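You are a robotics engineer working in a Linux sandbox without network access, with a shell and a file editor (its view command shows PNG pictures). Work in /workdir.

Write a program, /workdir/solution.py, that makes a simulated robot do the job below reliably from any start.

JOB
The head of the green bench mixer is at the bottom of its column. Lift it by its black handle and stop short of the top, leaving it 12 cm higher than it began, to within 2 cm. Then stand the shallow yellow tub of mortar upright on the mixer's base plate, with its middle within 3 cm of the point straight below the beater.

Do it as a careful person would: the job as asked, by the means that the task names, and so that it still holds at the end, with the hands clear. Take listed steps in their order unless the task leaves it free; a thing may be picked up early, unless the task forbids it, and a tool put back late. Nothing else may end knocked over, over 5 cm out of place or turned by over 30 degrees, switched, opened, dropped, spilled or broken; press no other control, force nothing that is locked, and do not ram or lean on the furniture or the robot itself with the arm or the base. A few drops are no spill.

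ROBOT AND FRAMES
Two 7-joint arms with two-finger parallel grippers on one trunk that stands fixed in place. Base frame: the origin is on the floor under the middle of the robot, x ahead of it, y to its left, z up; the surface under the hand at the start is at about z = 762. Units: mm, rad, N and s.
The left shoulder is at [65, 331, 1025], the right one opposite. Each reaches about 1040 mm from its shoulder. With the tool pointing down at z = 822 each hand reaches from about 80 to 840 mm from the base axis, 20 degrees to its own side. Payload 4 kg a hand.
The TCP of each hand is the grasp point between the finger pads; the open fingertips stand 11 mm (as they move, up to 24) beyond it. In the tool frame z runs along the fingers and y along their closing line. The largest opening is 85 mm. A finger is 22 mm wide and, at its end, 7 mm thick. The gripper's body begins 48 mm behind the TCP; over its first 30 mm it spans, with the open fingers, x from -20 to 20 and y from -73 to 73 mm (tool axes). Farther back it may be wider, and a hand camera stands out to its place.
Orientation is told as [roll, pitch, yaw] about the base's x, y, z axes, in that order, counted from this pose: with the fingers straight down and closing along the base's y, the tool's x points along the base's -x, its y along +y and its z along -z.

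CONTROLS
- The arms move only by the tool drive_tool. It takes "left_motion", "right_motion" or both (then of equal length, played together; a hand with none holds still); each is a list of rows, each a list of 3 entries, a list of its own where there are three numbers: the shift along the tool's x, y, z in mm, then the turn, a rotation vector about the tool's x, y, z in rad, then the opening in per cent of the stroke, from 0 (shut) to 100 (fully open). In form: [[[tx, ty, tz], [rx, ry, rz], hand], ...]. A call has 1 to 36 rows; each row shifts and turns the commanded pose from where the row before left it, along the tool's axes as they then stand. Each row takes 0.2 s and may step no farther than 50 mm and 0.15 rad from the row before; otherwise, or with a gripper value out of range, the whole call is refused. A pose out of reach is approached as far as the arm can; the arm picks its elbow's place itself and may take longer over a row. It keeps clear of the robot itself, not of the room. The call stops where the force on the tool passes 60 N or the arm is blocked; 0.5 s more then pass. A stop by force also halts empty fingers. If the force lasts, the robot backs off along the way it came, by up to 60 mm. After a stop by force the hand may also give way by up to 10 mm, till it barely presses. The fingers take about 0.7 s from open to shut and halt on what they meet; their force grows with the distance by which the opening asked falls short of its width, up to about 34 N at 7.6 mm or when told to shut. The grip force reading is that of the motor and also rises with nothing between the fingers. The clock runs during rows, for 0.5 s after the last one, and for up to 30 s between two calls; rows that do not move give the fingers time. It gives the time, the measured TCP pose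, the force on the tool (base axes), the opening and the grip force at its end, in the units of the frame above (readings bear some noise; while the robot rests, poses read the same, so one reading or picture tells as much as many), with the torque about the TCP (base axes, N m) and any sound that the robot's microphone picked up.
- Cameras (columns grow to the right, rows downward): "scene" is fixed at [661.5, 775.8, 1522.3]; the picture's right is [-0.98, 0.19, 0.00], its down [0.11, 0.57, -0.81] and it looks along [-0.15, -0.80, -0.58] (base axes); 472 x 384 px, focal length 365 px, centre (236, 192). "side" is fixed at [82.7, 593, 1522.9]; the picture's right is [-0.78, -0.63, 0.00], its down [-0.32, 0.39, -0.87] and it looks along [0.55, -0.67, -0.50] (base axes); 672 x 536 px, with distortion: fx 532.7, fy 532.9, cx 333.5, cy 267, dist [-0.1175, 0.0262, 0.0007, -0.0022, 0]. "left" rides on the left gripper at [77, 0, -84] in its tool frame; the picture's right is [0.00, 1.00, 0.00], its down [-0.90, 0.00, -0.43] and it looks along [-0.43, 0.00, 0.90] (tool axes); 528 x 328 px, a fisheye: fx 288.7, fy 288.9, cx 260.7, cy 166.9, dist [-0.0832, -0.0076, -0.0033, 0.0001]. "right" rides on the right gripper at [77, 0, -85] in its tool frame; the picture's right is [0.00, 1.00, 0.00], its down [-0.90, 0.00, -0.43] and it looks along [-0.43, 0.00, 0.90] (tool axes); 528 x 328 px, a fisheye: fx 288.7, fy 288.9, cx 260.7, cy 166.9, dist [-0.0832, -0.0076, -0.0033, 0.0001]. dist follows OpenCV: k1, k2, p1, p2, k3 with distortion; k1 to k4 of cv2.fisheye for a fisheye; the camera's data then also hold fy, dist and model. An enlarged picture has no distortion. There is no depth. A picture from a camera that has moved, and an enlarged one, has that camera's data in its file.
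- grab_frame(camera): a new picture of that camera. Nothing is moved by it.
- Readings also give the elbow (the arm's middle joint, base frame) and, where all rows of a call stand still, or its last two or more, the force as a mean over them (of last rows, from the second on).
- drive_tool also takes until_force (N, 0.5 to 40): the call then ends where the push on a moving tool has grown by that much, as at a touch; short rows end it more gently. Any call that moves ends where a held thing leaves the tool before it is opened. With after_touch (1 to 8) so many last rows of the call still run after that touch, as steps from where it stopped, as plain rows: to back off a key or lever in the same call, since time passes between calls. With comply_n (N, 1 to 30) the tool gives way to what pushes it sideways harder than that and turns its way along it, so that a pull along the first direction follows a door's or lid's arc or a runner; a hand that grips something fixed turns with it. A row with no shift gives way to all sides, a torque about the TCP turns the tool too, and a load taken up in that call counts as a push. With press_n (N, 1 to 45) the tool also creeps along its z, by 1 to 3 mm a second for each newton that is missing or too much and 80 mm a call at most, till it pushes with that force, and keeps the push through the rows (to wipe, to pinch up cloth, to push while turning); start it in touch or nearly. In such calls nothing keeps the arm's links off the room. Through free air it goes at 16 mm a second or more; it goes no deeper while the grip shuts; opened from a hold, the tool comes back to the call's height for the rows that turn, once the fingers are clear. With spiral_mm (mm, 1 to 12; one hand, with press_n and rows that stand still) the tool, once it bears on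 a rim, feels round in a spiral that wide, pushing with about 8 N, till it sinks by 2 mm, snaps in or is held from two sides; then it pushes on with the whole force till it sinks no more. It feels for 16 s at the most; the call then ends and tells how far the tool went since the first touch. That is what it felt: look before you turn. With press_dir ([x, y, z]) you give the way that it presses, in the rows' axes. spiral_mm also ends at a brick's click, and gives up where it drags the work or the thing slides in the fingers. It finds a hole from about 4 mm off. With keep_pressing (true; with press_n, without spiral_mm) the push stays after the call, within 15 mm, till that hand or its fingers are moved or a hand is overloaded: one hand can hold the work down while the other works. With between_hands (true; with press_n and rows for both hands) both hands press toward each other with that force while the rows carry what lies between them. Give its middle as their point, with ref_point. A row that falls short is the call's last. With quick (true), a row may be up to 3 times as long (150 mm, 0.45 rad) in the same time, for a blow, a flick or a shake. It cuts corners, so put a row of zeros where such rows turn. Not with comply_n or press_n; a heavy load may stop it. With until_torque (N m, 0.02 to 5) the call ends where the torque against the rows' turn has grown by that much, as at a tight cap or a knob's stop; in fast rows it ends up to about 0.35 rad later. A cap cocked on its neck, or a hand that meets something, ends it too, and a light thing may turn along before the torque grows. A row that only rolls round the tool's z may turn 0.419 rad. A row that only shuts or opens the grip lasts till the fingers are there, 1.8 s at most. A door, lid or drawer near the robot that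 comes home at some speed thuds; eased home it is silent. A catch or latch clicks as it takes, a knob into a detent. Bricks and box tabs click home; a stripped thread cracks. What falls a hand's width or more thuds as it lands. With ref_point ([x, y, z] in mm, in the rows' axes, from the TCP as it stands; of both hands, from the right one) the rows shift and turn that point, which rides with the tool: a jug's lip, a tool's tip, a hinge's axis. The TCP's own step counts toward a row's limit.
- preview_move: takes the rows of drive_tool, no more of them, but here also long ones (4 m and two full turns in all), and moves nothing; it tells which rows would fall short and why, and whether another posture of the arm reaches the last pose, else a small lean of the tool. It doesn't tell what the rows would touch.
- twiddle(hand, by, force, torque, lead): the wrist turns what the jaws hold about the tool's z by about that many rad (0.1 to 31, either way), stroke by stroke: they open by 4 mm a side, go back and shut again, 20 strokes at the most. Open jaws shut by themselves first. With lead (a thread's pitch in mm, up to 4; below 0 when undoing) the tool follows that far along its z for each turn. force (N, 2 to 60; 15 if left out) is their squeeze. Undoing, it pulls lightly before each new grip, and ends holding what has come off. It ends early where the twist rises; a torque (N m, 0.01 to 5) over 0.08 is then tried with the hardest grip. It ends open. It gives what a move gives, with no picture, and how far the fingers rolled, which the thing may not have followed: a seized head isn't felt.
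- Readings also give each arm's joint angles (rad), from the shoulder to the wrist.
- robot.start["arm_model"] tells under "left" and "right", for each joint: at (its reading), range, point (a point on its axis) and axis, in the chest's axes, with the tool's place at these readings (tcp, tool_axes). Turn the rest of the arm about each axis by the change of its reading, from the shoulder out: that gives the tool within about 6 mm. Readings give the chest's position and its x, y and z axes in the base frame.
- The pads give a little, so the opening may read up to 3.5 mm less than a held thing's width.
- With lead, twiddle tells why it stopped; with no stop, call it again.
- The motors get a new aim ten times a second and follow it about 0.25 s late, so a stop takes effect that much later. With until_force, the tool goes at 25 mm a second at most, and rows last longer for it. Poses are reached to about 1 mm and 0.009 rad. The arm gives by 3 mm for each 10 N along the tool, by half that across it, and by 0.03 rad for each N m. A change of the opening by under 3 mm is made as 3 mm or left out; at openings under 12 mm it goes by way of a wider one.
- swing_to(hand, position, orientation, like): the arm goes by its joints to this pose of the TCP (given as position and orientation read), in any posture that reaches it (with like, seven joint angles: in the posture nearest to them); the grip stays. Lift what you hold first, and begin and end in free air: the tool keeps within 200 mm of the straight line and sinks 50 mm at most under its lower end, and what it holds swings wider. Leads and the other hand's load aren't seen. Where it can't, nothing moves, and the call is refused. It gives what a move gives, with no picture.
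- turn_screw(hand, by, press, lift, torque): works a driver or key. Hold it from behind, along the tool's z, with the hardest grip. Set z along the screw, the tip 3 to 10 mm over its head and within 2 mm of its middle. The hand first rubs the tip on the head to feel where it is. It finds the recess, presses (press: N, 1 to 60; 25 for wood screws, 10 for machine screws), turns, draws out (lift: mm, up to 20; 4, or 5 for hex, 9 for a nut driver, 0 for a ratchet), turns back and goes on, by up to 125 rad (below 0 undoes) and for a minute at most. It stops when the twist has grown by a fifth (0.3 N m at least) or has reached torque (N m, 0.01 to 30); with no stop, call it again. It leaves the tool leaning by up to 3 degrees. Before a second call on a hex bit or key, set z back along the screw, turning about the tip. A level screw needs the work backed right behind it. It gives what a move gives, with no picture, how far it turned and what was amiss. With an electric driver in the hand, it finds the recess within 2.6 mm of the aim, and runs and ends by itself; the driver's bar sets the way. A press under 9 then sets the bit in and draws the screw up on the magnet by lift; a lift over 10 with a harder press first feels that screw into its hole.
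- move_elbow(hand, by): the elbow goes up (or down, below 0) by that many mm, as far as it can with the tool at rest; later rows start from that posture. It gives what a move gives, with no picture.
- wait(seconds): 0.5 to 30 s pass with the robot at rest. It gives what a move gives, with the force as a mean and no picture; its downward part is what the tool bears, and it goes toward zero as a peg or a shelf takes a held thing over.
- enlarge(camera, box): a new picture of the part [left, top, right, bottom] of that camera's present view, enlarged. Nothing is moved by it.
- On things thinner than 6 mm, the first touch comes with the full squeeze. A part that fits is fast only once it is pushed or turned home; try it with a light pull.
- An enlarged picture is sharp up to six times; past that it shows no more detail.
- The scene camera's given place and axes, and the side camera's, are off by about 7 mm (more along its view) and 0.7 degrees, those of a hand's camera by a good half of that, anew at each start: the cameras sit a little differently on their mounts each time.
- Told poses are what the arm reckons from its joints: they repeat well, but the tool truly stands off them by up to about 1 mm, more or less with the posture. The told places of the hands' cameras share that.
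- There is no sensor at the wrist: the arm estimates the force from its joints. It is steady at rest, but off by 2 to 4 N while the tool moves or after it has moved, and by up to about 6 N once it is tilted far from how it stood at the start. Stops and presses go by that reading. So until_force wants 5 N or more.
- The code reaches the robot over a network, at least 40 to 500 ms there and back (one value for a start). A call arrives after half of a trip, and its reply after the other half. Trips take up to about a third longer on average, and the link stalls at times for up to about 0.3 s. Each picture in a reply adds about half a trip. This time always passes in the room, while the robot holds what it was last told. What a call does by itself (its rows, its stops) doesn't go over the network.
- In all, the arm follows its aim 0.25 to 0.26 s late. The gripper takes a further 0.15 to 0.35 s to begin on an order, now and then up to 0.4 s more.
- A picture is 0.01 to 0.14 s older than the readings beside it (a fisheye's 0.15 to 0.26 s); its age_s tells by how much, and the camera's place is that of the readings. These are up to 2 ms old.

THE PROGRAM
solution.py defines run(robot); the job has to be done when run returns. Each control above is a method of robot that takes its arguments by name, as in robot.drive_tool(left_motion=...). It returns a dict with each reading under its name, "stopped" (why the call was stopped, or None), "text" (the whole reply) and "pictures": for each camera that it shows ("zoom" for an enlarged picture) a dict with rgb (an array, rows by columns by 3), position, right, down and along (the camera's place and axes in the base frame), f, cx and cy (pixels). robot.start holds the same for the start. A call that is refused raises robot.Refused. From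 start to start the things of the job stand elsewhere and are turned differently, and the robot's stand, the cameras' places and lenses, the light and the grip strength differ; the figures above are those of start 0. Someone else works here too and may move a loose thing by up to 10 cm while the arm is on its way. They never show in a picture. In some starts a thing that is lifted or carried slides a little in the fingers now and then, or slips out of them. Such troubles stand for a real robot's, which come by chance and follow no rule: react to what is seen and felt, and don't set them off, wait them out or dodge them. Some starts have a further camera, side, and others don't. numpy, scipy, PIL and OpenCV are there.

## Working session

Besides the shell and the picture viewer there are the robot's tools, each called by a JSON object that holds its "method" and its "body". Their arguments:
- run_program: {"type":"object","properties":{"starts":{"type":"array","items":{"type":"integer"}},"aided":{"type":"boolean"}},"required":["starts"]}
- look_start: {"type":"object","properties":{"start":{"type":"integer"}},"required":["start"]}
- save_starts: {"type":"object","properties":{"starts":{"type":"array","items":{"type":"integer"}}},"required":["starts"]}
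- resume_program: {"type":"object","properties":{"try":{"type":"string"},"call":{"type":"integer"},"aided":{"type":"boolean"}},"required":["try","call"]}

Start 0 reads:
clock: 0.0
left_position: [310.1, 213.5, 1264.7]
left_orientation: [0.0, 0.0, 0.0]
left_force: [0.0, 0.0, 0.0]
left_ft_torque: [0.0, 0.0, 0.0]
left_finger_gap: 85.2
left_grasp_force: 0.0
left_joint angles: [1.47, -0.084, 0.922, 1.197, 0.073, 1.995, 2.623]
left_elbow: [64.9, 360.9, 1444.1]
right_position: [373.6, -335.7, 1129.6]
right_orientation: [0.0, -0.002, -0.002]
right_force: [0.0, 0.0, 0.0]
right_ft_torque: [0.0, 0.0, 0.0]
right_finger_gap: 85.2
right_grasp_force: 0.0
right_joint angles: [-1.881, -0.312, -1.396, 1.567, -0.309, 1.627, -2.667]
right_elbow: [91.0, -198.0, 1423.1]
chest position: [-0.0, -0.1, 1024.8]
chest axes: [[1.0, 0.0, 0.0], [0.0, 1.0, 0.0], [0.0, 0.0, 1.0]]
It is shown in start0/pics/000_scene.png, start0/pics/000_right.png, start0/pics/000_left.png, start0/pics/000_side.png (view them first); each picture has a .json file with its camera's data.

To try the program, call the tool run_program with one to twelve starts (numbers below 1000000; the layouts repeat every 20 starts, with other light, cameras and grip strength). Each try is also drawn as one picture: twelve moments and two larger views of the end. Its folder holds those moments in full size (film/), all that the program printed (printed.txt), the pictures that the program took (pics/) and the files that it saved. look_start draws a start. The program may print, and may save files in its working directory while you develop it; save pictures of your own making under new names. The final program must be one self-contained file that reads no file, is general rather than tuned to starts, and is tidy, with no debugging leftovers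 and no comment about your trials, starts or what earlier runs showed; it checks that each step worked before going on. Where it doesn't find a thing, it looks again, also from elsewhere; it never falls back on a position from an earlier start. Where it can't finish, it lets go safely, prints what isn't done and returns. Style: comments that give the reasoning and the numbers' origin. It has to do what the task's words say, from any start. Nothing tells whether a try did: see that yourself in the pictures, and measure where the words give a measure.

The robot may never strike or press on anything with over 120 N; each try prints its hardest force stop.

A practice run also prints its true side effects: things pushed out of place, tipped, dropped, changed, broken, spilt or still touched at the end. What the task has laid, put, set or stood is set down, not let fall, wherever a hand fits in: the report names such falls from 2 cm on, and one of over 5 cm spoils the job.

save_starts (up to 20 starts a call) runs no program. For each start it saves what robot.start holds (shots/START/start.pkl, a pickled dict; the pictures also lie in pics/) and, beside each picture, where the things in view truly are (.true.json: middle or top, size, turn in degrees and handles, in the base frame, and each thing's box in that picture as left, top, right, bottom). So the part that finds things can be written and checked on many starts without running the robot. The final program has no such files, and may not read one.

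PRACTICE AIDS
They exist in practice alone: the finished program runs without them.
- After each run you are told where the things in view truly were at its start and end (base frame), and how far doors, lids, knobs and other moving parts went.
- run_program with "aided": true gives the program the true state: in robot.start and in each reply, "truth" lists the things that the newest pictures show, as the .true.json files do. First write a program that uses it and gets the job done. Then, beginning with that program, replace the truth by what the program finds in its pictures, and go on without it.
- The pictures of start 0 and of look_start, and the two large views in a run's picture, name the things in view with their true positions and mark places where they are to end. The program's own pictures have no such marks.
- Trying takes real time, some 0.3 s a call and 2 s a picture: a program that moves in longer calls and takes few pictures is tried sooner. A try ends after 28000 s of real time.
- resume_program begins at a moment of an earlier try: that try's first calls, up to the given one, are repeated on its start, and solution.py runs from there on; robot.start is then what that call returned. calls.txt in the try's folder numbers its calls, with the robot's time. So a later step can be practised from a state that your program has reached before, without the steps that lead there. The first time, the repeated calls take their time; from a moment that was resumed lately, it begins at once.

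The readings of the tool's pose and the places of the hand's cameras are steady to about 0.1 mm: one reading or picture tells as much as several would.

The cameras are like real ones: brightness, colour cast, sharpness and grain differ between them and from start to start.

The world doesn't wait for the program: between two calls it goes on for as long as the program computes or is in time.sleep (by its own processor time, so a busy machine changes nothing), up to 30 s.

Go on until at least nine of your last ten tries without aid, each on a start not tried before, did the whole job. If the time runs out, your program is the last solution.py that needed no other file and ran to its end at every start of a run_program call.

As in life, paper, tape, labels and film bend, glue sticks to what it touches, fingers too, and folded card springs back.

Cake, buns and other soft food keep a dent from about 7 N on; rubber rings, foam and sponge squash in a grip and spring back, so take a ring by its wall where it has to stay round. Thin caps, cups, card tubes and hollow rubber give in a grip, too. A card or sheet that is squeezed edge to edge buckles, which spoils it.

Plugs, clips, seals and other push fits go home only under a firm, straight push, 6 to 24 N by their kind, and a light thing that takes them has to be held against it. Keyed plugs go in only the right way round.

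```bash
cd /workdir; ls -laR . | head -50; for f in start0/pics/*.json; do echo $f; cat $f; echo; done; nproc; free -g; python3 -c "import cv2, scipy, numpy; print(cv2.__version__, scipy.__version__, numpy.__version__)"
```

```text
.:
total 16
drwxr-xr-x  4 agent agent 4096 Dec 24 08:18 .
drwxr-xr-x 22 root  root  4096 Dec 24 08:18 ..
drwxr-xr-x  2 agent agent 4096 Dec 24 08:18 pics
drwxr-xr-x  3 agent agent 4096 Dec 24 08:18 start0

./pics:
total 8
drwxr-xr-x 2 agent agent 4096 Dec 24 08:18 .
drwxr-xr-x 4 agent agent 4096 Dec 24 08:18 ..

./start0:
total 12
drwxr-xr-x 3 agent agent 4096 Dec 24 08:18 .
drwxr-xr-x 4 agent agent 4096 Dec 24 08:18 ..
drwxr-xr-x 2 agent agent 4096 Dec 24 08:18 pics

./start0/pics:
total 1324
drwxr-xr-x 2 agent agent   4096 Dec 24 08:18 .
drwxr-xr-x 3 agent agent   4096 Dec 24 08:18 ..
-rw-r--r-- 1 agent agent    272 Jan  1  1970 000_left.json
-rw-r--r-- 1 agent agent 254150 Jan  1  1970 000_left.png
-rw-r--r-- 1 agent agent    274 Jan  1  1970 000_right.json
-rw-r--r-- 1 agent agent 272737 Jan  1  1970 000_right.png
-rw-r--r-- 1 agent agent    195 Jan  1  1970 000_scene.json
-rw-r--r-- 1 agent agent 284453 Jan  1  1970 000_scene.png
-rw-r--r-- 1 agent agent    274 Jan  1  1970 000_side.json
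-rw-r--r-- 1 agent agent 507959 Jan  1  1970 000_side.png
start0/pics/000_left.json
{"position": [233.3, 213.6, 1348.9], "right": [0.0001, 1.0, -0.0004], "down": [0.9032, 0.0001, 0.4292], "along": [0.4292, -0.0004, -0.9032], "f": 288.7, "cx": 260.7, "cy": 166.9, "fy": 288.9, "dist": [-0.0832, -0.0076, -0.0033, 0.0001], "model": "fisheye", "age_s": 0.198}
start0/pics/000_right.json
{"position": [296.1, -335.5, 1214.3], "right": [0.0008, 1.0, -0.0002], "down": [0.9027, -0.0007, 0.4303], "along": [0.4303, -0.0005, -0.9027], "f": 288.7, "cx": 260.7, "cy": 166.9, "fy": 288.9, "dist": [-0.0832, -0.0076, -0.0033, 0.0001], "model": "fisheye", "age_s": 0.207}
start0/pics/000_scene.json
{"position": [661.5, 775.8, 1522.3], "right": [-0.9821, 0.1886, 0.0], "down": [0.1093, 0.5691, -0.815], "along": [-0.1537, -0.8004, -0.5795], "f": 364.9, "cx": 236.0, "cy": 192.0, "age_s": 0.027}
start0/pics/000_side.json
{"position": [82.7, 593.0, 1522.9], "right": [-0.7752, -0.6317, 0.0], "down": [-0.3163, 0.3881, -0.8657], "along": [0.5469, -0.671, -0.5006], "f": 532.7, "cx": 333.5, "cy": 267.0, "fy": 532.9, "dist": [-0.1175, 0.0262, 0.0007, -0.0022, 0], "model": "radial", "age_s": 0.044}
2
               total        used        free      shared  buff/cache   available
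Mem:               3           0           3           0           0           3
Swap:              0           0           0
4.12.0 1.16.1 2.3.5
```

View /workdir/start0/pics/000_scene.png

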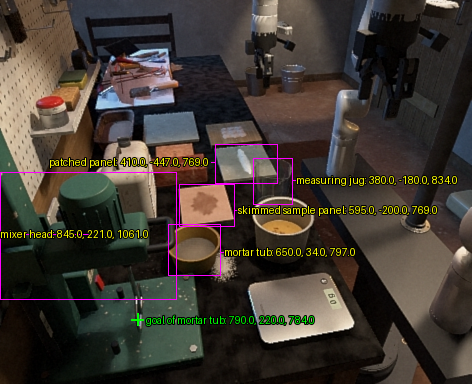

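View /workdir/start0/pics/000_side.png

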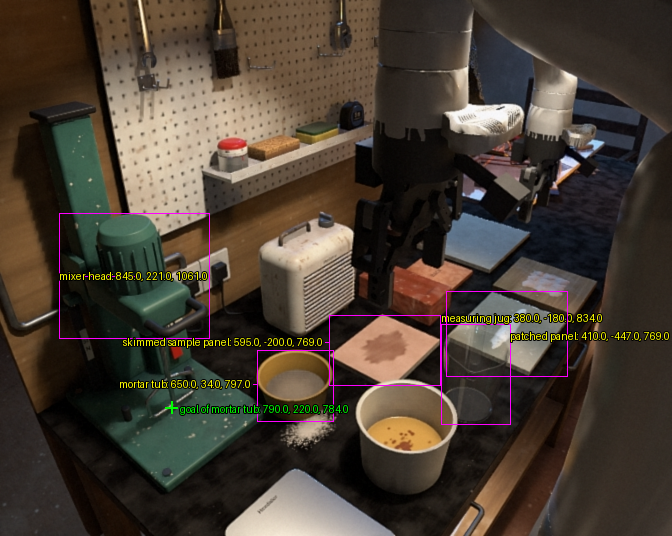

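View /workdir/start0/pics/000_left.png

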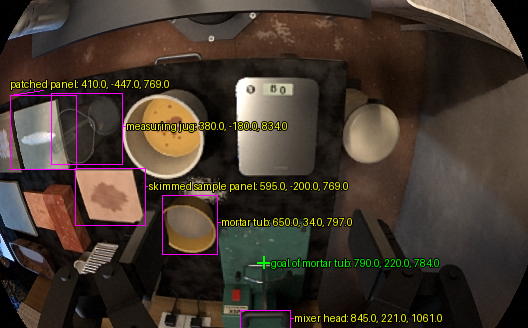

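View /workdir/start0/pics/000_right.png

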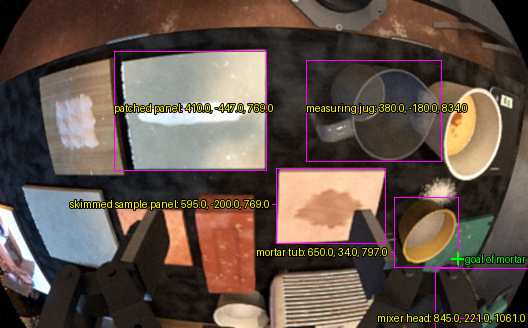

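{"method": "save_starts", "body": {"starts": [0,1,2,3,4,5,6,7,8,9,10,11,12,13,14,15,16,17,18,19]}}

```text
shots/0: start.pkl, pics/000_scene.true.json, pics/000_right.true.json, pics/000_left.true.json, pics/000_side.true.json
shots/1: start.pkl, pics/000_scene.true.json, pics/000_right.true.json, pics/000_left.true.json, pics/000_side.true.json
shots/2: start.pkl, pics/000_scene.true.json, pics/000_right.true.json, pics/000_left.true.json, pics/000_side.true.json
shots/3: start.pkl, pics/000_scene.true.json, pics/000_right.true.json, pics/000_left.true.json, pics/000_side.true.json
shots/4: start.pkl, pics/000_scene.true.json, pics/000_right.true.json, pics/000_left.true.json, pics/000_side.true.json
shots/5: start.pkl, pics/000_scene.true.json, pics/000_right.true.json, pics/000_left.true.json, pics/000_side.true.json
shots/6: start.pkl, pics/000_scene.true.json, pics/000_right.true.json, pics/000_left.true.json, pics/000_side.true.json
shots/7: start.pkl, pics/000_scene.true.json, pics/000_right.true.json, pics/000_left.true.json, pics/000_side.true.json
shots/8: start.pkl, pics/000_scene.true.json, pics/000_right.true.json, pics/000_left.true.json, pics/000_side.true.json
shots/9: start.pkl, pics/000_scene.true.json, pics/000_right.true.json, pics/000_left.true.json, pics/000_side.true.json
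shots/10: start.pkl, pics/000_scene.true.json, pics/000_right.true.json, pics/000_left.true.json, pics/000_side.true.json
shots/11: start.pkl, pics/000_scene.true.json, pics/000_right.true.json, pics/000_left.true.json, pics/000_side.true.json
shots/12: start.pkl, pics/000_scene.true.json, pics/000_right.true.json, pics/000_left.true.json, pics/000_side.true.json
shots/13: start.pkl, pics/000_scene.true.json, pics/000_right.true.json, pics/000_left.true.json, pics/000_side.true.json
shots/14: start.pkl, pics/000_scene.true.json, pics/000_right.true.json, pics/000_left.true.json, pics/000_side.true.json
shots/15: start.pkl, pics/000_scene.true.json, pics/000_right.true.json, pics/000_left.true.json, pics/000_side.true.json
shots/16: start.pkl, pics/000_scene.true.json, pics/000_right.true.json, pics/000_left.true.json, pics/000_side.true.json
shots/17: start.pkl, pics/000_scene.true.json, pics/000_right.true.json, pics/000_left.true.json, pics/000_side.true.json
shots/18: start.pkl, pics/000_scene.true.json, pics/000_right.true.json, pics/000_left.true.json, pics/000_side.true.json
shots/19: start.pkl, pics/000_scene.true.json, pics/000_right.true.json, pics/000_left.true.json, pics/000_side.true.json
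```

```bash
cd /workdir; ls shots/0/pics; cat shots/0/pics/000_scene.true.json; echo; cat shots/1/pics/000_scene.true.json; python3 -c "
import pickle
s=pickle.load(open('shots/0/start.pkl','rb'))
for k,v in s.items():
    if k=='pictures':
        for c,p in v.items(): print(c,{a:(b if a!='rgb' else b.shape) for a,b in p.items()})
    else: print(k,v)
"
```

```text
000_left.json
000_left.png
000_left.true.json
000_right.json
000_right.png
000_right.true.json
000_scene.json
000_scene.png
000_scene.true.json
000_side.json
000_side.png
000_side.true.json
{"time_s": 0.0, "things": [{"name": "mixer head", "centre": [845.0, 221.0, 1061.0], "handles": [[695.0, 220.0, 1035.0]], "moves": "slides", "axis": [0.0, 0.0, 1.0], "now": 0.0, "shut_open": [0.0, 170.0], "box": [0, 172, 176, 299]}, {"name": "mortar tub", "centre": [650.0, 34.0, 797.0], "size": [146.0, 142.0, 70.0], "yaw": -178.0, "tilt": 0, "foot_top_z": [762.0, 831.0], "box": [168, 224, 220, 275]}, {"name": "mixer's base plate", "top": [790.0, 220.0, 784.0], "size": [170.0, 170.0], "yaw": -90.0}, {"name": "measuring jug", "centre": [380.0, -180.0, 834.0], "size": [173.0, 120.0, 145.0], "yaw": -70.0, "tilt": 0, "foot_top_z": [762.0, 907.0], "handles": [[407.0, -256.0, 842.0]], "box": [253, 158, 292, 204]}, {"name": "patched panel", "centre": [410.0, -447.0, 769.0], "size": [244.0, 200.0, 15.0], "yaw": -90.0, "tilt": 0, "foot_top_z": [762.0, 777.0], "box": [215, 144, 277, 183]}, {"name": "skimmed sample panel", "centre": [595.0, -200.0, 769.0], "size": [200.0, 160.0, 15.0], "yaw": -90.0, "tilt": 0, "foot_top_z": [762.0, 777.0], "box": [179, 184, 234, 226]}]}
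{"time_s": 0.0, "things": [{"name": "mixer head", "centre": [895.0, 220.0, 1061.0], "handles": [[745.0, 220.0, 1035.0]], "moves": "slides", "axis": [0.0, 0.0, 1.0], "now": 0.0, "shut_open": [0.0, 170.0], "box": [320, 152, 472, 252]}, {"name": "mortar tub", "centre": [834.0, 24.0, 797.0], "size": [146.0, 142.0, 70.0], "yaw": 26.0, "tilt": 0, "foot_top_z": [762.0, 831.0], "box": [317, 313, 386, 381]}, {"name": "mixer's base plate", "top": [840.0, 220.0, 784.0], "size": [170.0, 170.0], "yaw": -90.0}, {"name": "measuring jug", "centre": [430.0, -180.0, 834.0], "size": [173.0, 120.0, 145.0], "yaw": -70.0, "tilt": 0, "foot_top_z": [762.0, 907.0], "handles": [[457.0, -256.0, 842.0]], "box": [101, 337, 168, 384]}]}stopped None
text clock: 0.0
left_position: [310.1, 213.5, 1264.7]
left_orientation: [0.0, 0.0, 0.0]
left_force: [0.0, 0.0, 0.0]
left_ft_torque: [0.0, 0.0, 0.0]
left_finger_gap: 85.2
left_grasp_force: 0.0
left_joint angles: [1.47, -0.084, 0.922, 1.197, 0.073, 1.995, 2.623]
left_elbow: [64.9, 360.9, 1444.1]
right_position: [373.6, -335.7, 1129.6]
right_orientation: [0.0, -0.002, -0.002]
right_force: [0.0, 0.0, 0.0]
right_ft_torque: [0.0, 0.0, 0.0]
right_finger_gap: 85.2
right_grasp_force: 0.0
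right_joint angles: [-1.881, -0.312, -1.396, 1.567, -0.309, 1.627, -2.667]
right_elbow: [91.0, -198.0, 1423.1]
chest position: [-0.0, -0.1, 1024.8]
chest axes: [[1.0, 0.0, 0.0], [0.0, 1.0, 0.0], [0.0, 0.0, 1.0]]
clock 0.0
left_position [310.1, 213.5, 1264.7]
left_orientation [0.0, 0.0, 0.0]
left_force [0.0, 0.0, 0.0]
left_ft_torque [0.0, 0.0, 0.0]
left_finger_gap 85.2
left_grasp_force 0.0
left_joint angles [1.47, -0.084, 0.922, 1.197, 0.073, 1.995, 2.623]
left_elbow [64.9, 360.9, 1444.1]
right_position [373.6, -335.7, 1129.6]
right_orientation [0.0, -0.002, -0.002]
right_force [0.0, 0.0, 0.0]
right_ft_torque [0.0, 0.0, 0.0]
right_finger_gap 85.2
right_grasp_force 0.0
right_joint angles [-1.881, -0.312, -1.396, 1.567, -0.309, 1.627, -2.667]
right_elbow [91.0, -198.0, 1423.1]
chest position [-0.0, -0.1, 1024.8]
chest axes [[1.0, 0.0, 0.0], [0.0, 1.0, 0.0], [0.0, 0.0, 1.0]]
scene {'position': array([ 661.5,  775.8, 1522.3]), 'right': array([-0.9821,  0.1886,  0.    ]), 'down': array([ 0.1093,  0.5691, -0.815 ]), 'along': array([-0.1537, -0.8004, -0.5795]), 'f': 364.9, 'cx': 236.0, 'cy': 192.0, 'age_s': 0.027, 'rgb': (384, 472, 3)}
right {'position': array([ 296.1, -335.5, 1214.3]), 'right': array([ 8.e-04,  1.e+00, -2.e-04]), 'down': array([ 9.027e-01, -7.000e-04,  4.303e-01]), 'along': array([ 4.303e-01, -5.000e-04, -9.027e-01]), 'f': 288.7, 'cx': 260.7, 'cy': 166.9, 'fy': 288.9, 'dist': array([-0.0832, -0.0076, -0.0033,  0.0001]), 'model': 'fisheye', 'age_s': 0.207, 'rgb': (328, 528, 3)}
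left {'position': array([ 233.3,  213.6, 1348.9]), 'right': array([ 1.e-04,  1.e+00, -4.e-04]), 'down': array([9.032e-01, 1.000e-04, 4.292e-01]), 'along': array([ 4.292e-01, -4.000e-04, -9.032e-01]), 'f': 288.7, 'cx': 260.7, 'cy': 166.9, 'fy': 288.9, 'dist': array([-0.0832, -0.0076, -0.0033,  0.0001]), 'model': 'fisheye', 'age_s': 0.198, 'rgb': (328, 528, 3)}
side {'position': array([  82.7,  593. , 1522.9]), 'right': array([-0.7752, -0.6317,  0.    ]), 'down': array([-0.3163,  0.3881, -0.8657]), 'along': array([ 0.5469, -0.671 , -0.5006]), 'f': 532.7, 'cx': 333.5, 'cy': 267.0, 'fy': 532.9, 'dist': array([-0.1175,  0.0262,  0.0007, -0.0022,  0.    ]), 'model': 'radial', 'age_s': 0.044, 'rgb': (536, 672, 3)}
arm_model {'left': {'at': [1.46887, -0.08412, 0.92153, 1.1966, 0.074, 1.99509, 2.62358], 'range': [[-3.05433, 3.05433], [-2.19911, 2.19911], [-3.05433, 3.05433], [0.03491, 2.53073], [-3.05433, 3.05433], [-2.04204, 2.04204], [-3.05433, 3.05433]], 'point': [[60.0, 330.0, -128.4], [65.3, 330.5, 0.0], [69.9, 348.8, 209.6], [64.8, 360.9, 419.7], [226.4, 261.3, 505.9], [310.2, 213.3, 549.5], [310.1, 213.3, 382.0]], 'axis': [[0.0, 0.0, -1.0], [0.9948, 0.1018, 0.0], [-0.0086, 0.0836, 0.9965], [0.5206, 0.8512, -0.0669], [0.7916, -0.4518, 0.4114], [0.4955, 0.8686, 0.0005], [0.0, 0.0006, -1.0]], 'slides': [False, False, False, False, False, False, False], 'tcp': [310.1, 213.4, 240.0], 'tool_axes': [[-1.0, 0.0003, 0.0], [0.0003, 1.0, 0.0006], [0.0, 0.0006, -1.0]]}, 'right': {'at': [-1.88164, -0.31311, -1.39591, 1.56731, -0.30962, 1.627, -2.66651], 'range': [[-3.05433, 3.05433], [-2.19911, 2.19911], [-3.05433, 3.05433], [0.03491, 2.53073], [-3.05433, 3.05433], [-2.04204, 2.04204], [-3.05433, 3.05433]], 'point': [[60.0, -330.0, -128.4], [54.9, -328.4, 0.0], [68.6, -264.7, 200.2], [91.3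, -197.7, 398.4], [279.1, -287.7, 408.3], [373.2, -336.1, 414.3], [373.5, -335.8, 246.9]], 'axis': [[0.0, 0.0, 1.0], [0.9521, -0.3058, 0.0], [-0.0942, -0.2933, -0.9514], [0.4522, 0.8388, -0.3033], [-0.8872, 0.4578, -0.0569], [0.4585, 0.8887, 0.0009], [-0.0011, -0.0005, 1.0]], 'slides': [False, False, False, False, False, False, False], 'tcp': [373.6, -335.8, 104.8], 'tool_axes': [[-1.0, 0.0013, -0.0011], [0.0013, 1.0, 0.0005], [0.0011, 0.0005, -1.0]]}}
```

```bash
cd /workdir; mkdir -p tmp; cat > mont.py <<'E'
import pickle,cv2,numpy as np
for cam in ['scene','side','left','right']:
    ims=[]
    for i in range(20):
        s=pickle.load(open(f'shots/{i}/start.pkl','rb'))
        im=s['pictures'][cam]['rgb'][:,:,::-1].copy()
        print(cam,i,im.shape,s['pictures'][cam]['position'],s['pictures'][cam]['f'],s['pictures'][cam].get('model'))
        im=cv2.resize(im,(500,400 if cam in('scene','side') else 320))
        cv2.putText(im,str(i),(5,20),0,0.7,(0,255,255),2)
        ims.append(im)
    for k in range(2):
        t=ims[k*12:k*12+12]
        cv2.imwrite(f'tmp/m_{cam}{k}.png',np.vstack([np.hstack(t[r*4:r*4+4]) for r in range(len(t)//4)]))
E
python3 mont.py
```

```text
scene 0 (384, 472, 3) [ 661.5  775.8 1522.3] 364.9 None
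scene 1 (384, 472, 3) [ 673.2 -575.4 1662. ] 441.7 None
scene 2 (384, 472, 3) [ 565.7 -485.1 1748.1] 462.7 None
scene 3 (384, 472, 3) [ 800.9 -339.9 1774.4] 478.8 None
scene 4 (384, 472, 3) [ 470.7  737.9 1581.5] 402.1 None
scene 5 (384, 472, 3) [ 584.3 -622.7 1585. ] 407.9 None
scene 6 (384, 472, 3) [ 950.3  565.9 1755.6] 388.6 None
scene 7 (384, 472, 3) [ 483.2 -636.5 1568.5] 422.5 None
scene 8 (384, 472, 3) [ 404.   712.8 1689. ] 491.9 None
scene 9 (384, 472, 3) [ 142.2  573.  1627.8] 466.0 None
scene 10 (384, 472, 3) [ 122.9  598.3 1655.3] 486.1 None
scene 11 (384, 472, 3) [ 140.8  507.7 1673.7] 505.8 None
scene 12 (384, 472, 3) [ 794.6 -548.2 1808.8] 504.9 None
scene 13 (384, 472, 3) [ 290.6  717.4 1640.7] 483.2 None
scene 14 (384, 472, 3) [ 128.6  604.7 1569.4] 425.8 None
scene 15 (384, 472, 3) [ 656.1  885.1 1514.8] 396.7 None
scene 16 (384, 472, 3) [ 678.6 -794.9 1550.1] 469.3 None
scene 17 (384, 472, 3) [ 521.7 -440.1 1767.2] 425.7 None
scene 18 (384, 472, 3) [ 658.8 -723.4 1649.8] 478.1 None
scene 19 (384, 472, 3) [ 602.3 -670.7 1714.7] 425.4 None
side 0 (536, 672, 3) [  82.7  593.  1522.9] 532.7 radial
side 1 (536, 672, 3) [  36.6  596.5 1548.2] 585.5 radial
side 2 (536, 672, 3) [ 422.5  677.3 1747.8] 644.7 radial
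side 3 (536, 672, 3) [ 701.6  609.3 1774.2] 538.6 radial
side 4 (536, 672, 3) [ 398.8 -761.6 1569.5] 604.5 radial
side 5 (536, 672, 3) [ 632.6  782.9 1672. ] 557.6 radial
side 6 (536, 672, 3) [ 991.9 -517.  1756.8] 577.7 radial
side 7 (536, 672, 3) [1.1000e+00 9.5510e+02 1.7552e+03] 644.7 radial
side 8 (536, 672, 3) [ 847.1 -730.1 1931. ] 644.7 radial
side 9 (536, 672, 3) [ 472.4 -725.3 1646.6] 602.2 radial
side 10 (536, 672, 3) [ 752.6 -837.8 2015.5] 644.7 radial
side 11 (536, 672, 3) [ 934.4 -409.9 1830. ] 593.7 radial
side 12 (536, 672, 3) [ 251.1  410.5 1808.2] 644.7 radial
side 13 (536, 672, 3) [ 465.3 -414.2 1777.7] 572.9 radial
side 14 (536, 672, 3) [ 908.9  528.9 1720.1] 540.4 radial
side 15 (536, 672, 3) [ 573.3 -661.4 1515.2] 513.1 radial
side 16 (536, 672, 3) [ 549.5  815.1 1548.8] 488.3 radial
side 17 (536, 672, 3) [ 878.5  643.3 1710.5] 513.7 radial
side 18 (536, 672, 3) [ 518.8  694.1 1648.3] 553.2 radial
side 19 (536, 672, 3) [ 571.1  785.4 1590.3] 510.2 radial
left 0 (328, 528, 3) [ 233.3  213.6 1348.9] 288.7 fisheye
left 1 (328, 528, 3) [ 228.6  219.9 1349. ] 288.7 fisheye
left 2 (328, 528, 3) [ 218.2  234.3 1349.2] 288.7 fisheye
left 3 (328, 528, 3) [ 209.3  244.9 1349. ] 288.7 fisheye
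left 4 (328, 528, 3) [ 216.5  235.2 1348.7] 288.7 fisheye
left 5 (328, 528, 3) [ 218.5  233.2 1349.2] 288.7 fisheye
left 6 (328, 528, 3) [ 218.8  231.9 1348.7] 288.7 fisheye
left 7 (328, 528, 3) [ 213.1  239.8 1349.2] 288.7 fisheye
left 8 (328, 528, 3) [ 225.   225.  1349.5] 288.7 fisheye
left 9 (328, 528, 3) [ 204.   250.4 1349. ] 288.7 fisheye
left 10 (328, 528, 3) [ 196.8  257.5 1349.2] 288.7 fisheye
left 11 (328, 528, 3) [ 234.2  212.1 1349. ] 288.7 fisheye
left 12 (328, 528, 3) [ 234.   211.3 1349.2] 288.7 fisheye
left 13 (328, 528, 3) [ 238.4  206.2 1349.2] 288.7 fisheye
left 14 (328, 528, 3) [ 234.7  210.9 1348.9] 288.7 fisheye
left 15 (328, 528, 3) [ 228.6  220.  1349.2] 288.7 fisheye
left 16 (328, 528, 3) [ 227.8  220.4 1348.9] 288.7 fisheye
left 17 (328, 528, 3) [ 215.1  238.1 1349.4] 288.7 fisheye
left 18 (328, 528, 3) [ 226.8  222.  1349.5] 288.7 fisheye
left 19 (328, 528, 3) [ 224.4  225.4 1349.3] 288.7 fisheye
right 0 (328, 528, 3) [ 296.1 -335.5 1214.3] 288.7 fisheye
right 1 (328, 528, 3) [ 285.7  -96.9 1350. ] 288.7 fisheye
right 2 (328, 528, 3) [ 290.7  -84.2 1350.1] 288.7 fisheye
right 3 (328, 528, 3) [ 290.7  -76.1 1349.2] 288.7 fisheye
right 4 (328, 528, 3) [ 295.8 -335.6 1214.2] 288.7 fisheye
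right 5 (328, 528, 3) [ 291.5  -78.2 1349.2] 288.7 fisheye
right 6 (328, 528, 3) [ 297.7 -336.4 1214.2] 288.7 fisheye
right 7 (328, 528, 3) [ 285.6  -98.6 1350. ] 288.7 fisheye
right 8 (328, 528, 3) [ 291.1  -81.1 1349.4] 288.7 fisheye
right 9 (328, 528, 3) [ 296.3 -335.1 1214.3] 288.7 fisheye
right 10 (328, 528, 3) [ 297.3 -336.7 1213.9] 288.7 fisheye
right 11 (328, 528, 3) [ 297.5 -334.8 1213.9] 288.7 fisheye
right 12 (328, 528, 3) [ 295.9 -336.5 1214.2] 288.7 fisheye
right 13 (328, 528, 3) [ 291.5  -75.2 1348.9] 288.7 fisheye
right 14 (328, 528, 3) [ 295.8 -334.8 1214.4] 288.7 fisheye
right 15 (328, 528, 3) [ 290.2  -80.8 1350.1] 288.7 fisheye
right 16 (328, 528, 3) [ 297.6 -335.9 1214.4] 288.7 fisheye
right 17 (328, 528, 3) [ 287.1  -91.3 1350.4] 288.7 fisheye
right 18 (328, 528, 3) [ 297.4 -334.7 1214.4] 288.7 fisheye
right 19 (328, 528, 3) [ 295.8 -336.3 1214.2] 288.7 fisheye
```

View /workdir/tmp/m_scene0.png

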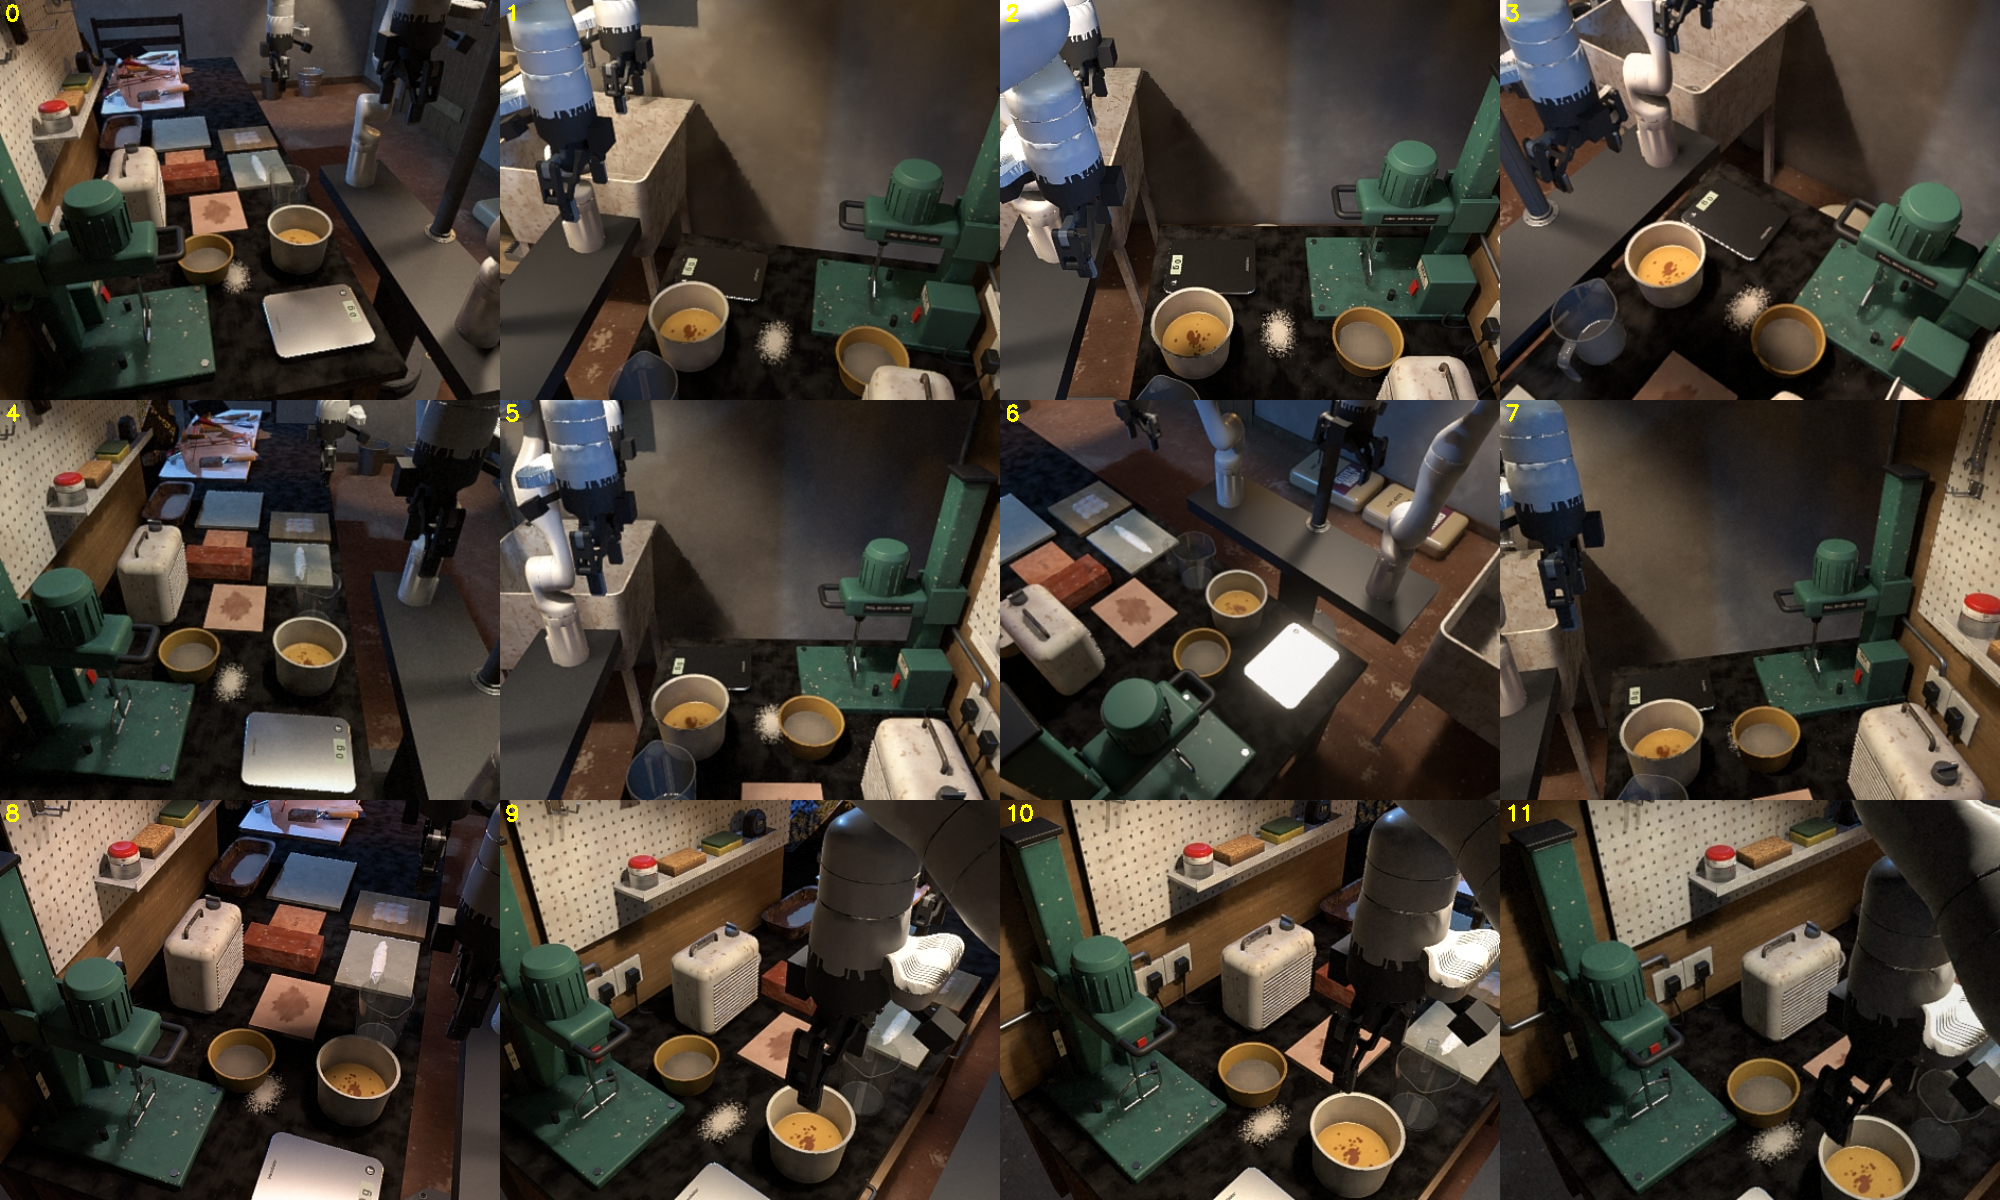

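View /workdir/tmp/m_scene1.png

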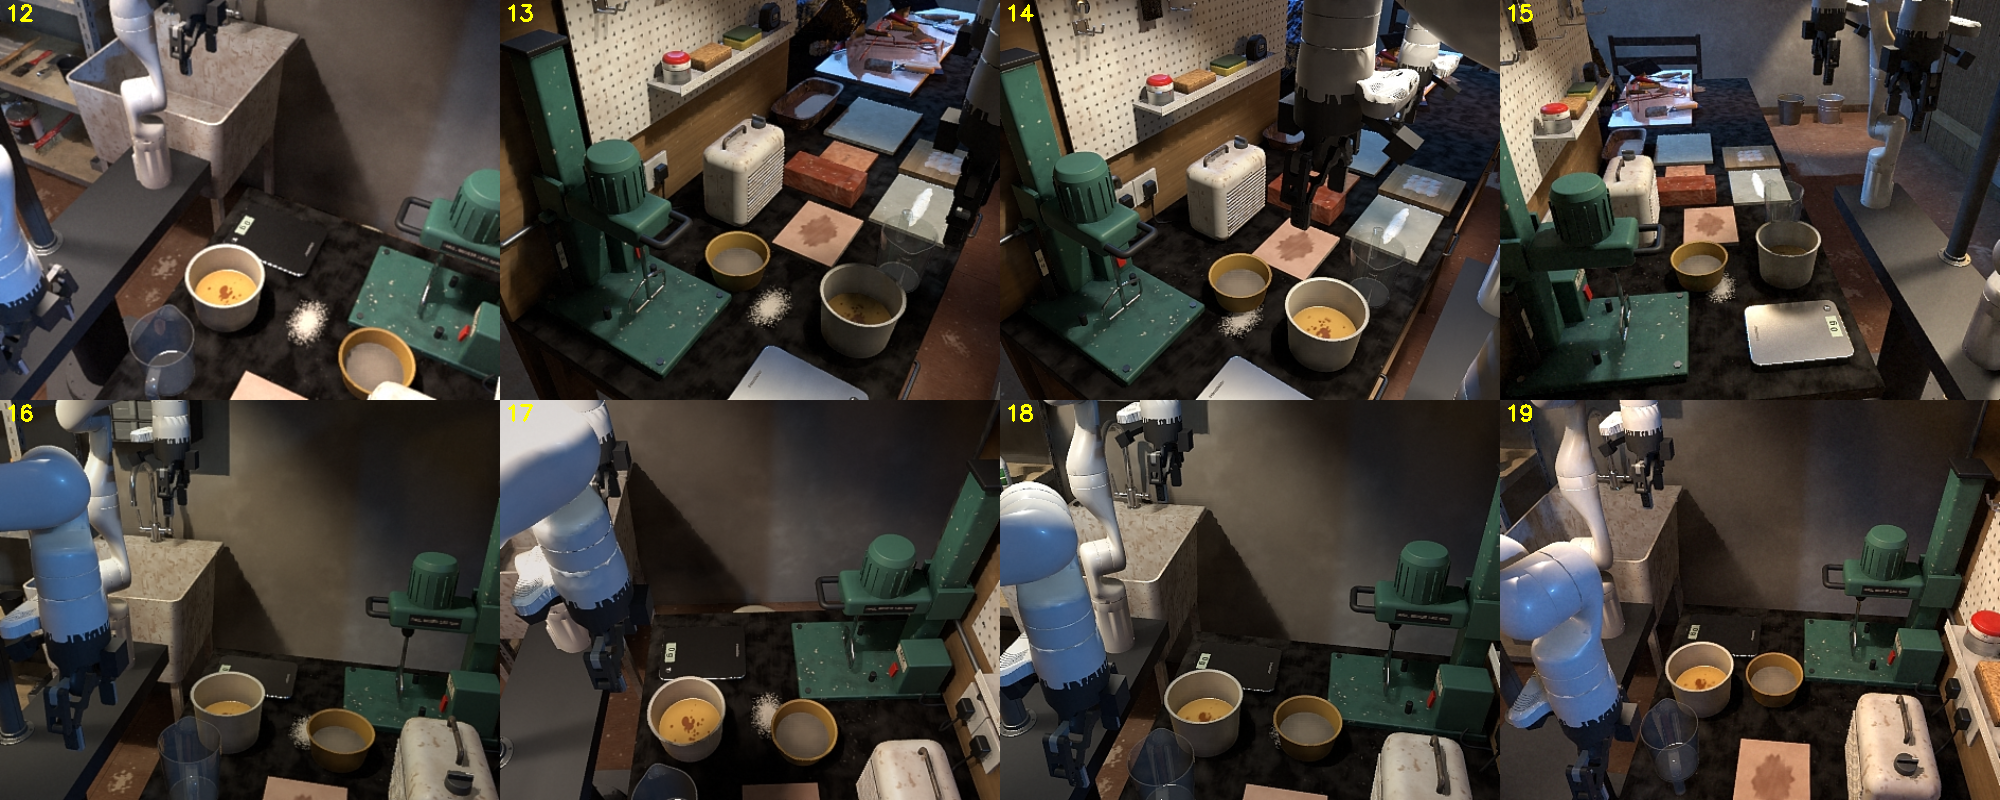

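View /workdir/tmp/m_left0.png

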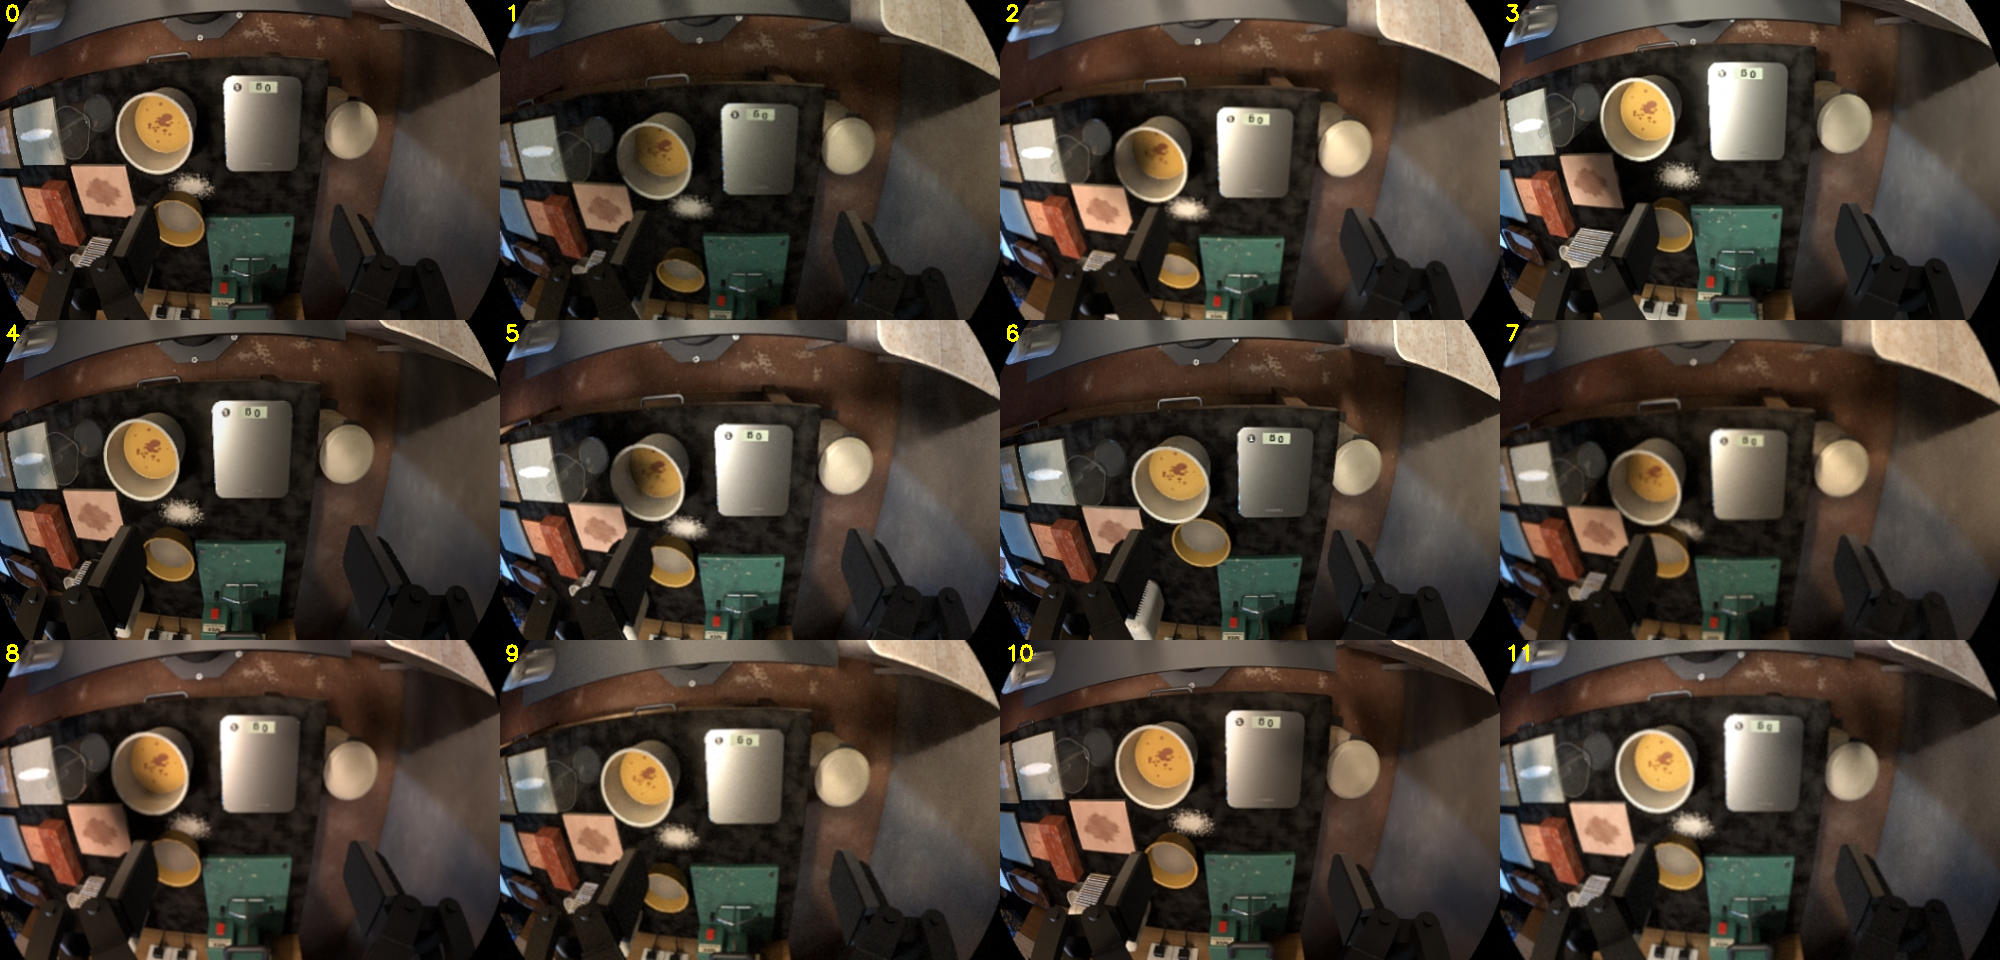

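```bash
cd /workdir; cat > tr.py <<'E'
import json,glob,sys
def truth(i):
    d={}
    for f in glob.glob(f'shots/{i}/pics/*.true.json'):
        for t in json.load(open(f))['things']: d[t['name']]=t
    return d
if __name__=='__main__':
  for i in (map(int,sys.argv[1:]) if len(sys.argv)>1 else range(20)):
    d=truth(i)
    h=d.get('mixer head',{});t=d.get('mortar tub',{});p=d.get("mixer's base plate",{})
    print(i,'head',h.get('centre'),h.get('handles'),h.get('shut_open'),'plate',p.get('top'),p.get('yaw'),'tub',t.get('centre'),t.get('size'),t.get('foot_top_z'),'jug',d.get('measuring jug',{}).get('centre'),len(d))
E
python3 tr.py
```

```text
0 head [845.0, 221.0, 1061.0] [[695.0, 220.0, 1035.0]] [0.0, 170.0] plate [790.0, 220.0, 784.0] -90.0 tub [650.0, 34.0, 797.0] [146.0, 142.0, 70.0] [762.0, 831.0] jug [380.0, -180.0, 834.0] 6
1 head [895.0, 220.0, 1061.0] [[745.0, 220.0, 1035.0]] [0.0, 170.0] plate [840.0, 220.0, 784.0] -90.0 tub [834.0, 24.0, 797.0] [146.0, 142.0, 70.0] [762.0, 831.0] jug [430.0, -180.0, 834.0] 4
2 head [895.0, 221.0, 1061.0] [[745.0, 220.0, 1035.0]] [0.0, 170.0] plate [840.0, 220.0, 784.0] -90.0 tub [811.0, 23.0, 797.0] [146.0, 142.0, 70.0] [762.0, 831.0] jug [430.0, -180.0, 834.0] 4
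3 head [795.0, 220.0, 1061.0] [[645.0, 220.0, 1035.0]] [0.0, 170.0] plate [740.0, 220.0, 784.0] -90.0 tub [651.0, 36.0, 797.0] [146.0, 142.0, 70.0] [762.0, 831.0] jug [330.0, -180.0, 834.0] 4
4 head [845.0, 221.0, 1061.0] [[695.0, 220.0, 1035.0]] [0.0, 170.0] plate [790.0, 220.0, 784.0] -90.0 tub [683.0, 31.0, 797.0] [146.0, 142.0, 70.0] [762.0, 831.0] jug [380.0, -180.0, 834.0] 6
5 head [895.0, 220.0, 1061.0] [[745.0, 220.0, 1035.0]] [0.0, 170.0] plate [840.0, 220.0, 784.0] -90.0 tub [714.0, 25.0, 797.0] [146.0, 142.0, 70.0] [762.0, 831.0] jug [430.0, -180.0, 834.0] 4
6 head [895.0, 271.0, 1061.0] [[745.0, 270.0, 1035.0]] [0.0, 170.0] plate [840.0, 270.0, 784.0] -90.0 tub [625.0, 122.0, 797.0] [146.0, 142.0, 70.0] [762.0, 831.0] jug [430.0, -130.0, 834.0] 5
7 head [895.0, 220.0, 1061.0] [[745.0, 220.0, 1035.0]] [0.0, 170.0] plate [840.0, 220.0, 784.0] -90.0 tub [667.0, 23.0, 797.0] [146.0, 142.0, 70.0] [762.0, 831.0] jug [430.0, -180.0, 834.0] 4
8 head [845.0, 220.0, 1061.0] [[695.0, 220.0, 1035.0]] [0.0, 170.0] plate [790.0, 220.0, 784.0] -90.0 tub [646.0, 34.0, 797.0] [146.0, 142.0, 70.0] [762.0, 831.0] jug [380.0, -180.0, 834.0] 4
9 head [845.0, 221.0, 1061.0] [[695.0, 220.0, 1035.0]] [0.0, 170.0] plate [790.0, 220.0, 784.0] -90.0 tub [725.0, 20.0, 797.0] [146.0, 142.0, 70.0] [762.0, 831.0] jug [380.0, -180.0, 834.0] 6
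10 head [795.0, 271.0, 1061.0] [[645.0, 270.0, 1035.0]] [0.0, 170.0] plate [740.0, 270.0, 784.0] -90.0 tub [617.0, 66.0, 797.0] [146.0, 142.0, 70.0] [762.0, 831.0] jug [330.0, -130.0, 834.0] 8
11 head [845.0, 221.0, 1061.0] [[695.0, 220.0, 1035.0]] [0.0, 170.0] plate [790.0, 220.0, 784.0] -90.0 tub [662.0, 29.0, 797.0] [146.0, 142.0, 70.0] [762.0, 831.0] jug [380.0, -180.0, 834.0] 6
12 head [895.0, 221.0, 1061.0] [[745.0, 220.0, 1035.0]] [0.0, 170.0] plate [840.0, 220.0, 784.0] -90.0 tub [794.0, 11.0, 797.0] [146.0, 142.0, 70.0] [762.0, 831.0] jug [430.0, -180.0, 834.0] 5
13 head [895.0, 220.0, 1061.0] [[745.0, 220.0, 1035.0]] [0.0, 170.0] plate [840.0, 220.0, 784.0] -90.0 tub [746.0, 23.0, 797.0] [146.0, 142.0, 70.0] [762.0, 831.0] jug [430.0, -180.0, 834.0] 4
14 head [795.0, 221.0, 1061.0] [[645.0, 220.0, 1035.0]] [0.0, 170.0] plate [740.0, 220.0, 784.0] -90.0 tub [575.0, 13.0, 797.0] [146.0, 142.0, 70.0] [762.0, 831.0] jug [330.0, -180.0, 834.0] 8
15 head [895.0, 220.0, 1061.0] [[745.0, 220.0, 1035.0]] [0.0, 170.0] plate [840.0, 220.0, 784.0] -90.0 tub [679.0, 26.0, 797.0] [146.0, 142.0, 70.0] [762.0, 831.0] jug [430.0, -180.0, 834.0] 4
16 head [895.0, 271.0, 1061.0] [[745.0, 270.0, 1035.0]] [0.0, 170.0] plate [840.0, 270.0, 784.0] -90.0 tub [703.0, 62.0, 797.0] [146.0, 142.0, 70.0] [762.0, 831.0] jug [430.0, -130.0, 834.0] 5
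17 head [845.0, 220.0, 1061.0] [[695.0, 220.0, 1035.0]] [0.0, 170.0] plate [790.0, 220.0, 784.0] -90.0 tub [653.0, 1.0, 797.0] [146.0, 142.0, 70.0] [762.0, 831.0] jug [380.0, -180.0, 834.0] 4
18 head [845.0, 221.0, 1061.0] [[695.0, 220.0, 1035.0]] [0.0, 170.0] plate [790.0, 220.0, 784.0] -90.0 tub [621.0, 44.0, 797.0] [146.0, 142.0, 70.0] [762.0, 831.0] jug [380.0, -180.0, 834.0] 6
19 head [845.0, 271.0, 1061.0] [[695.0, 270.0, 1035.0]] [0.0, 170.0] plate [790.0, 270.0, 784.0] -90.0 tub [582.0, 116.0, 797.0] [146.0, 142.0, 70.0] [762.0, 831.0] jug [380.0, -130.0, 834.0] 5
```

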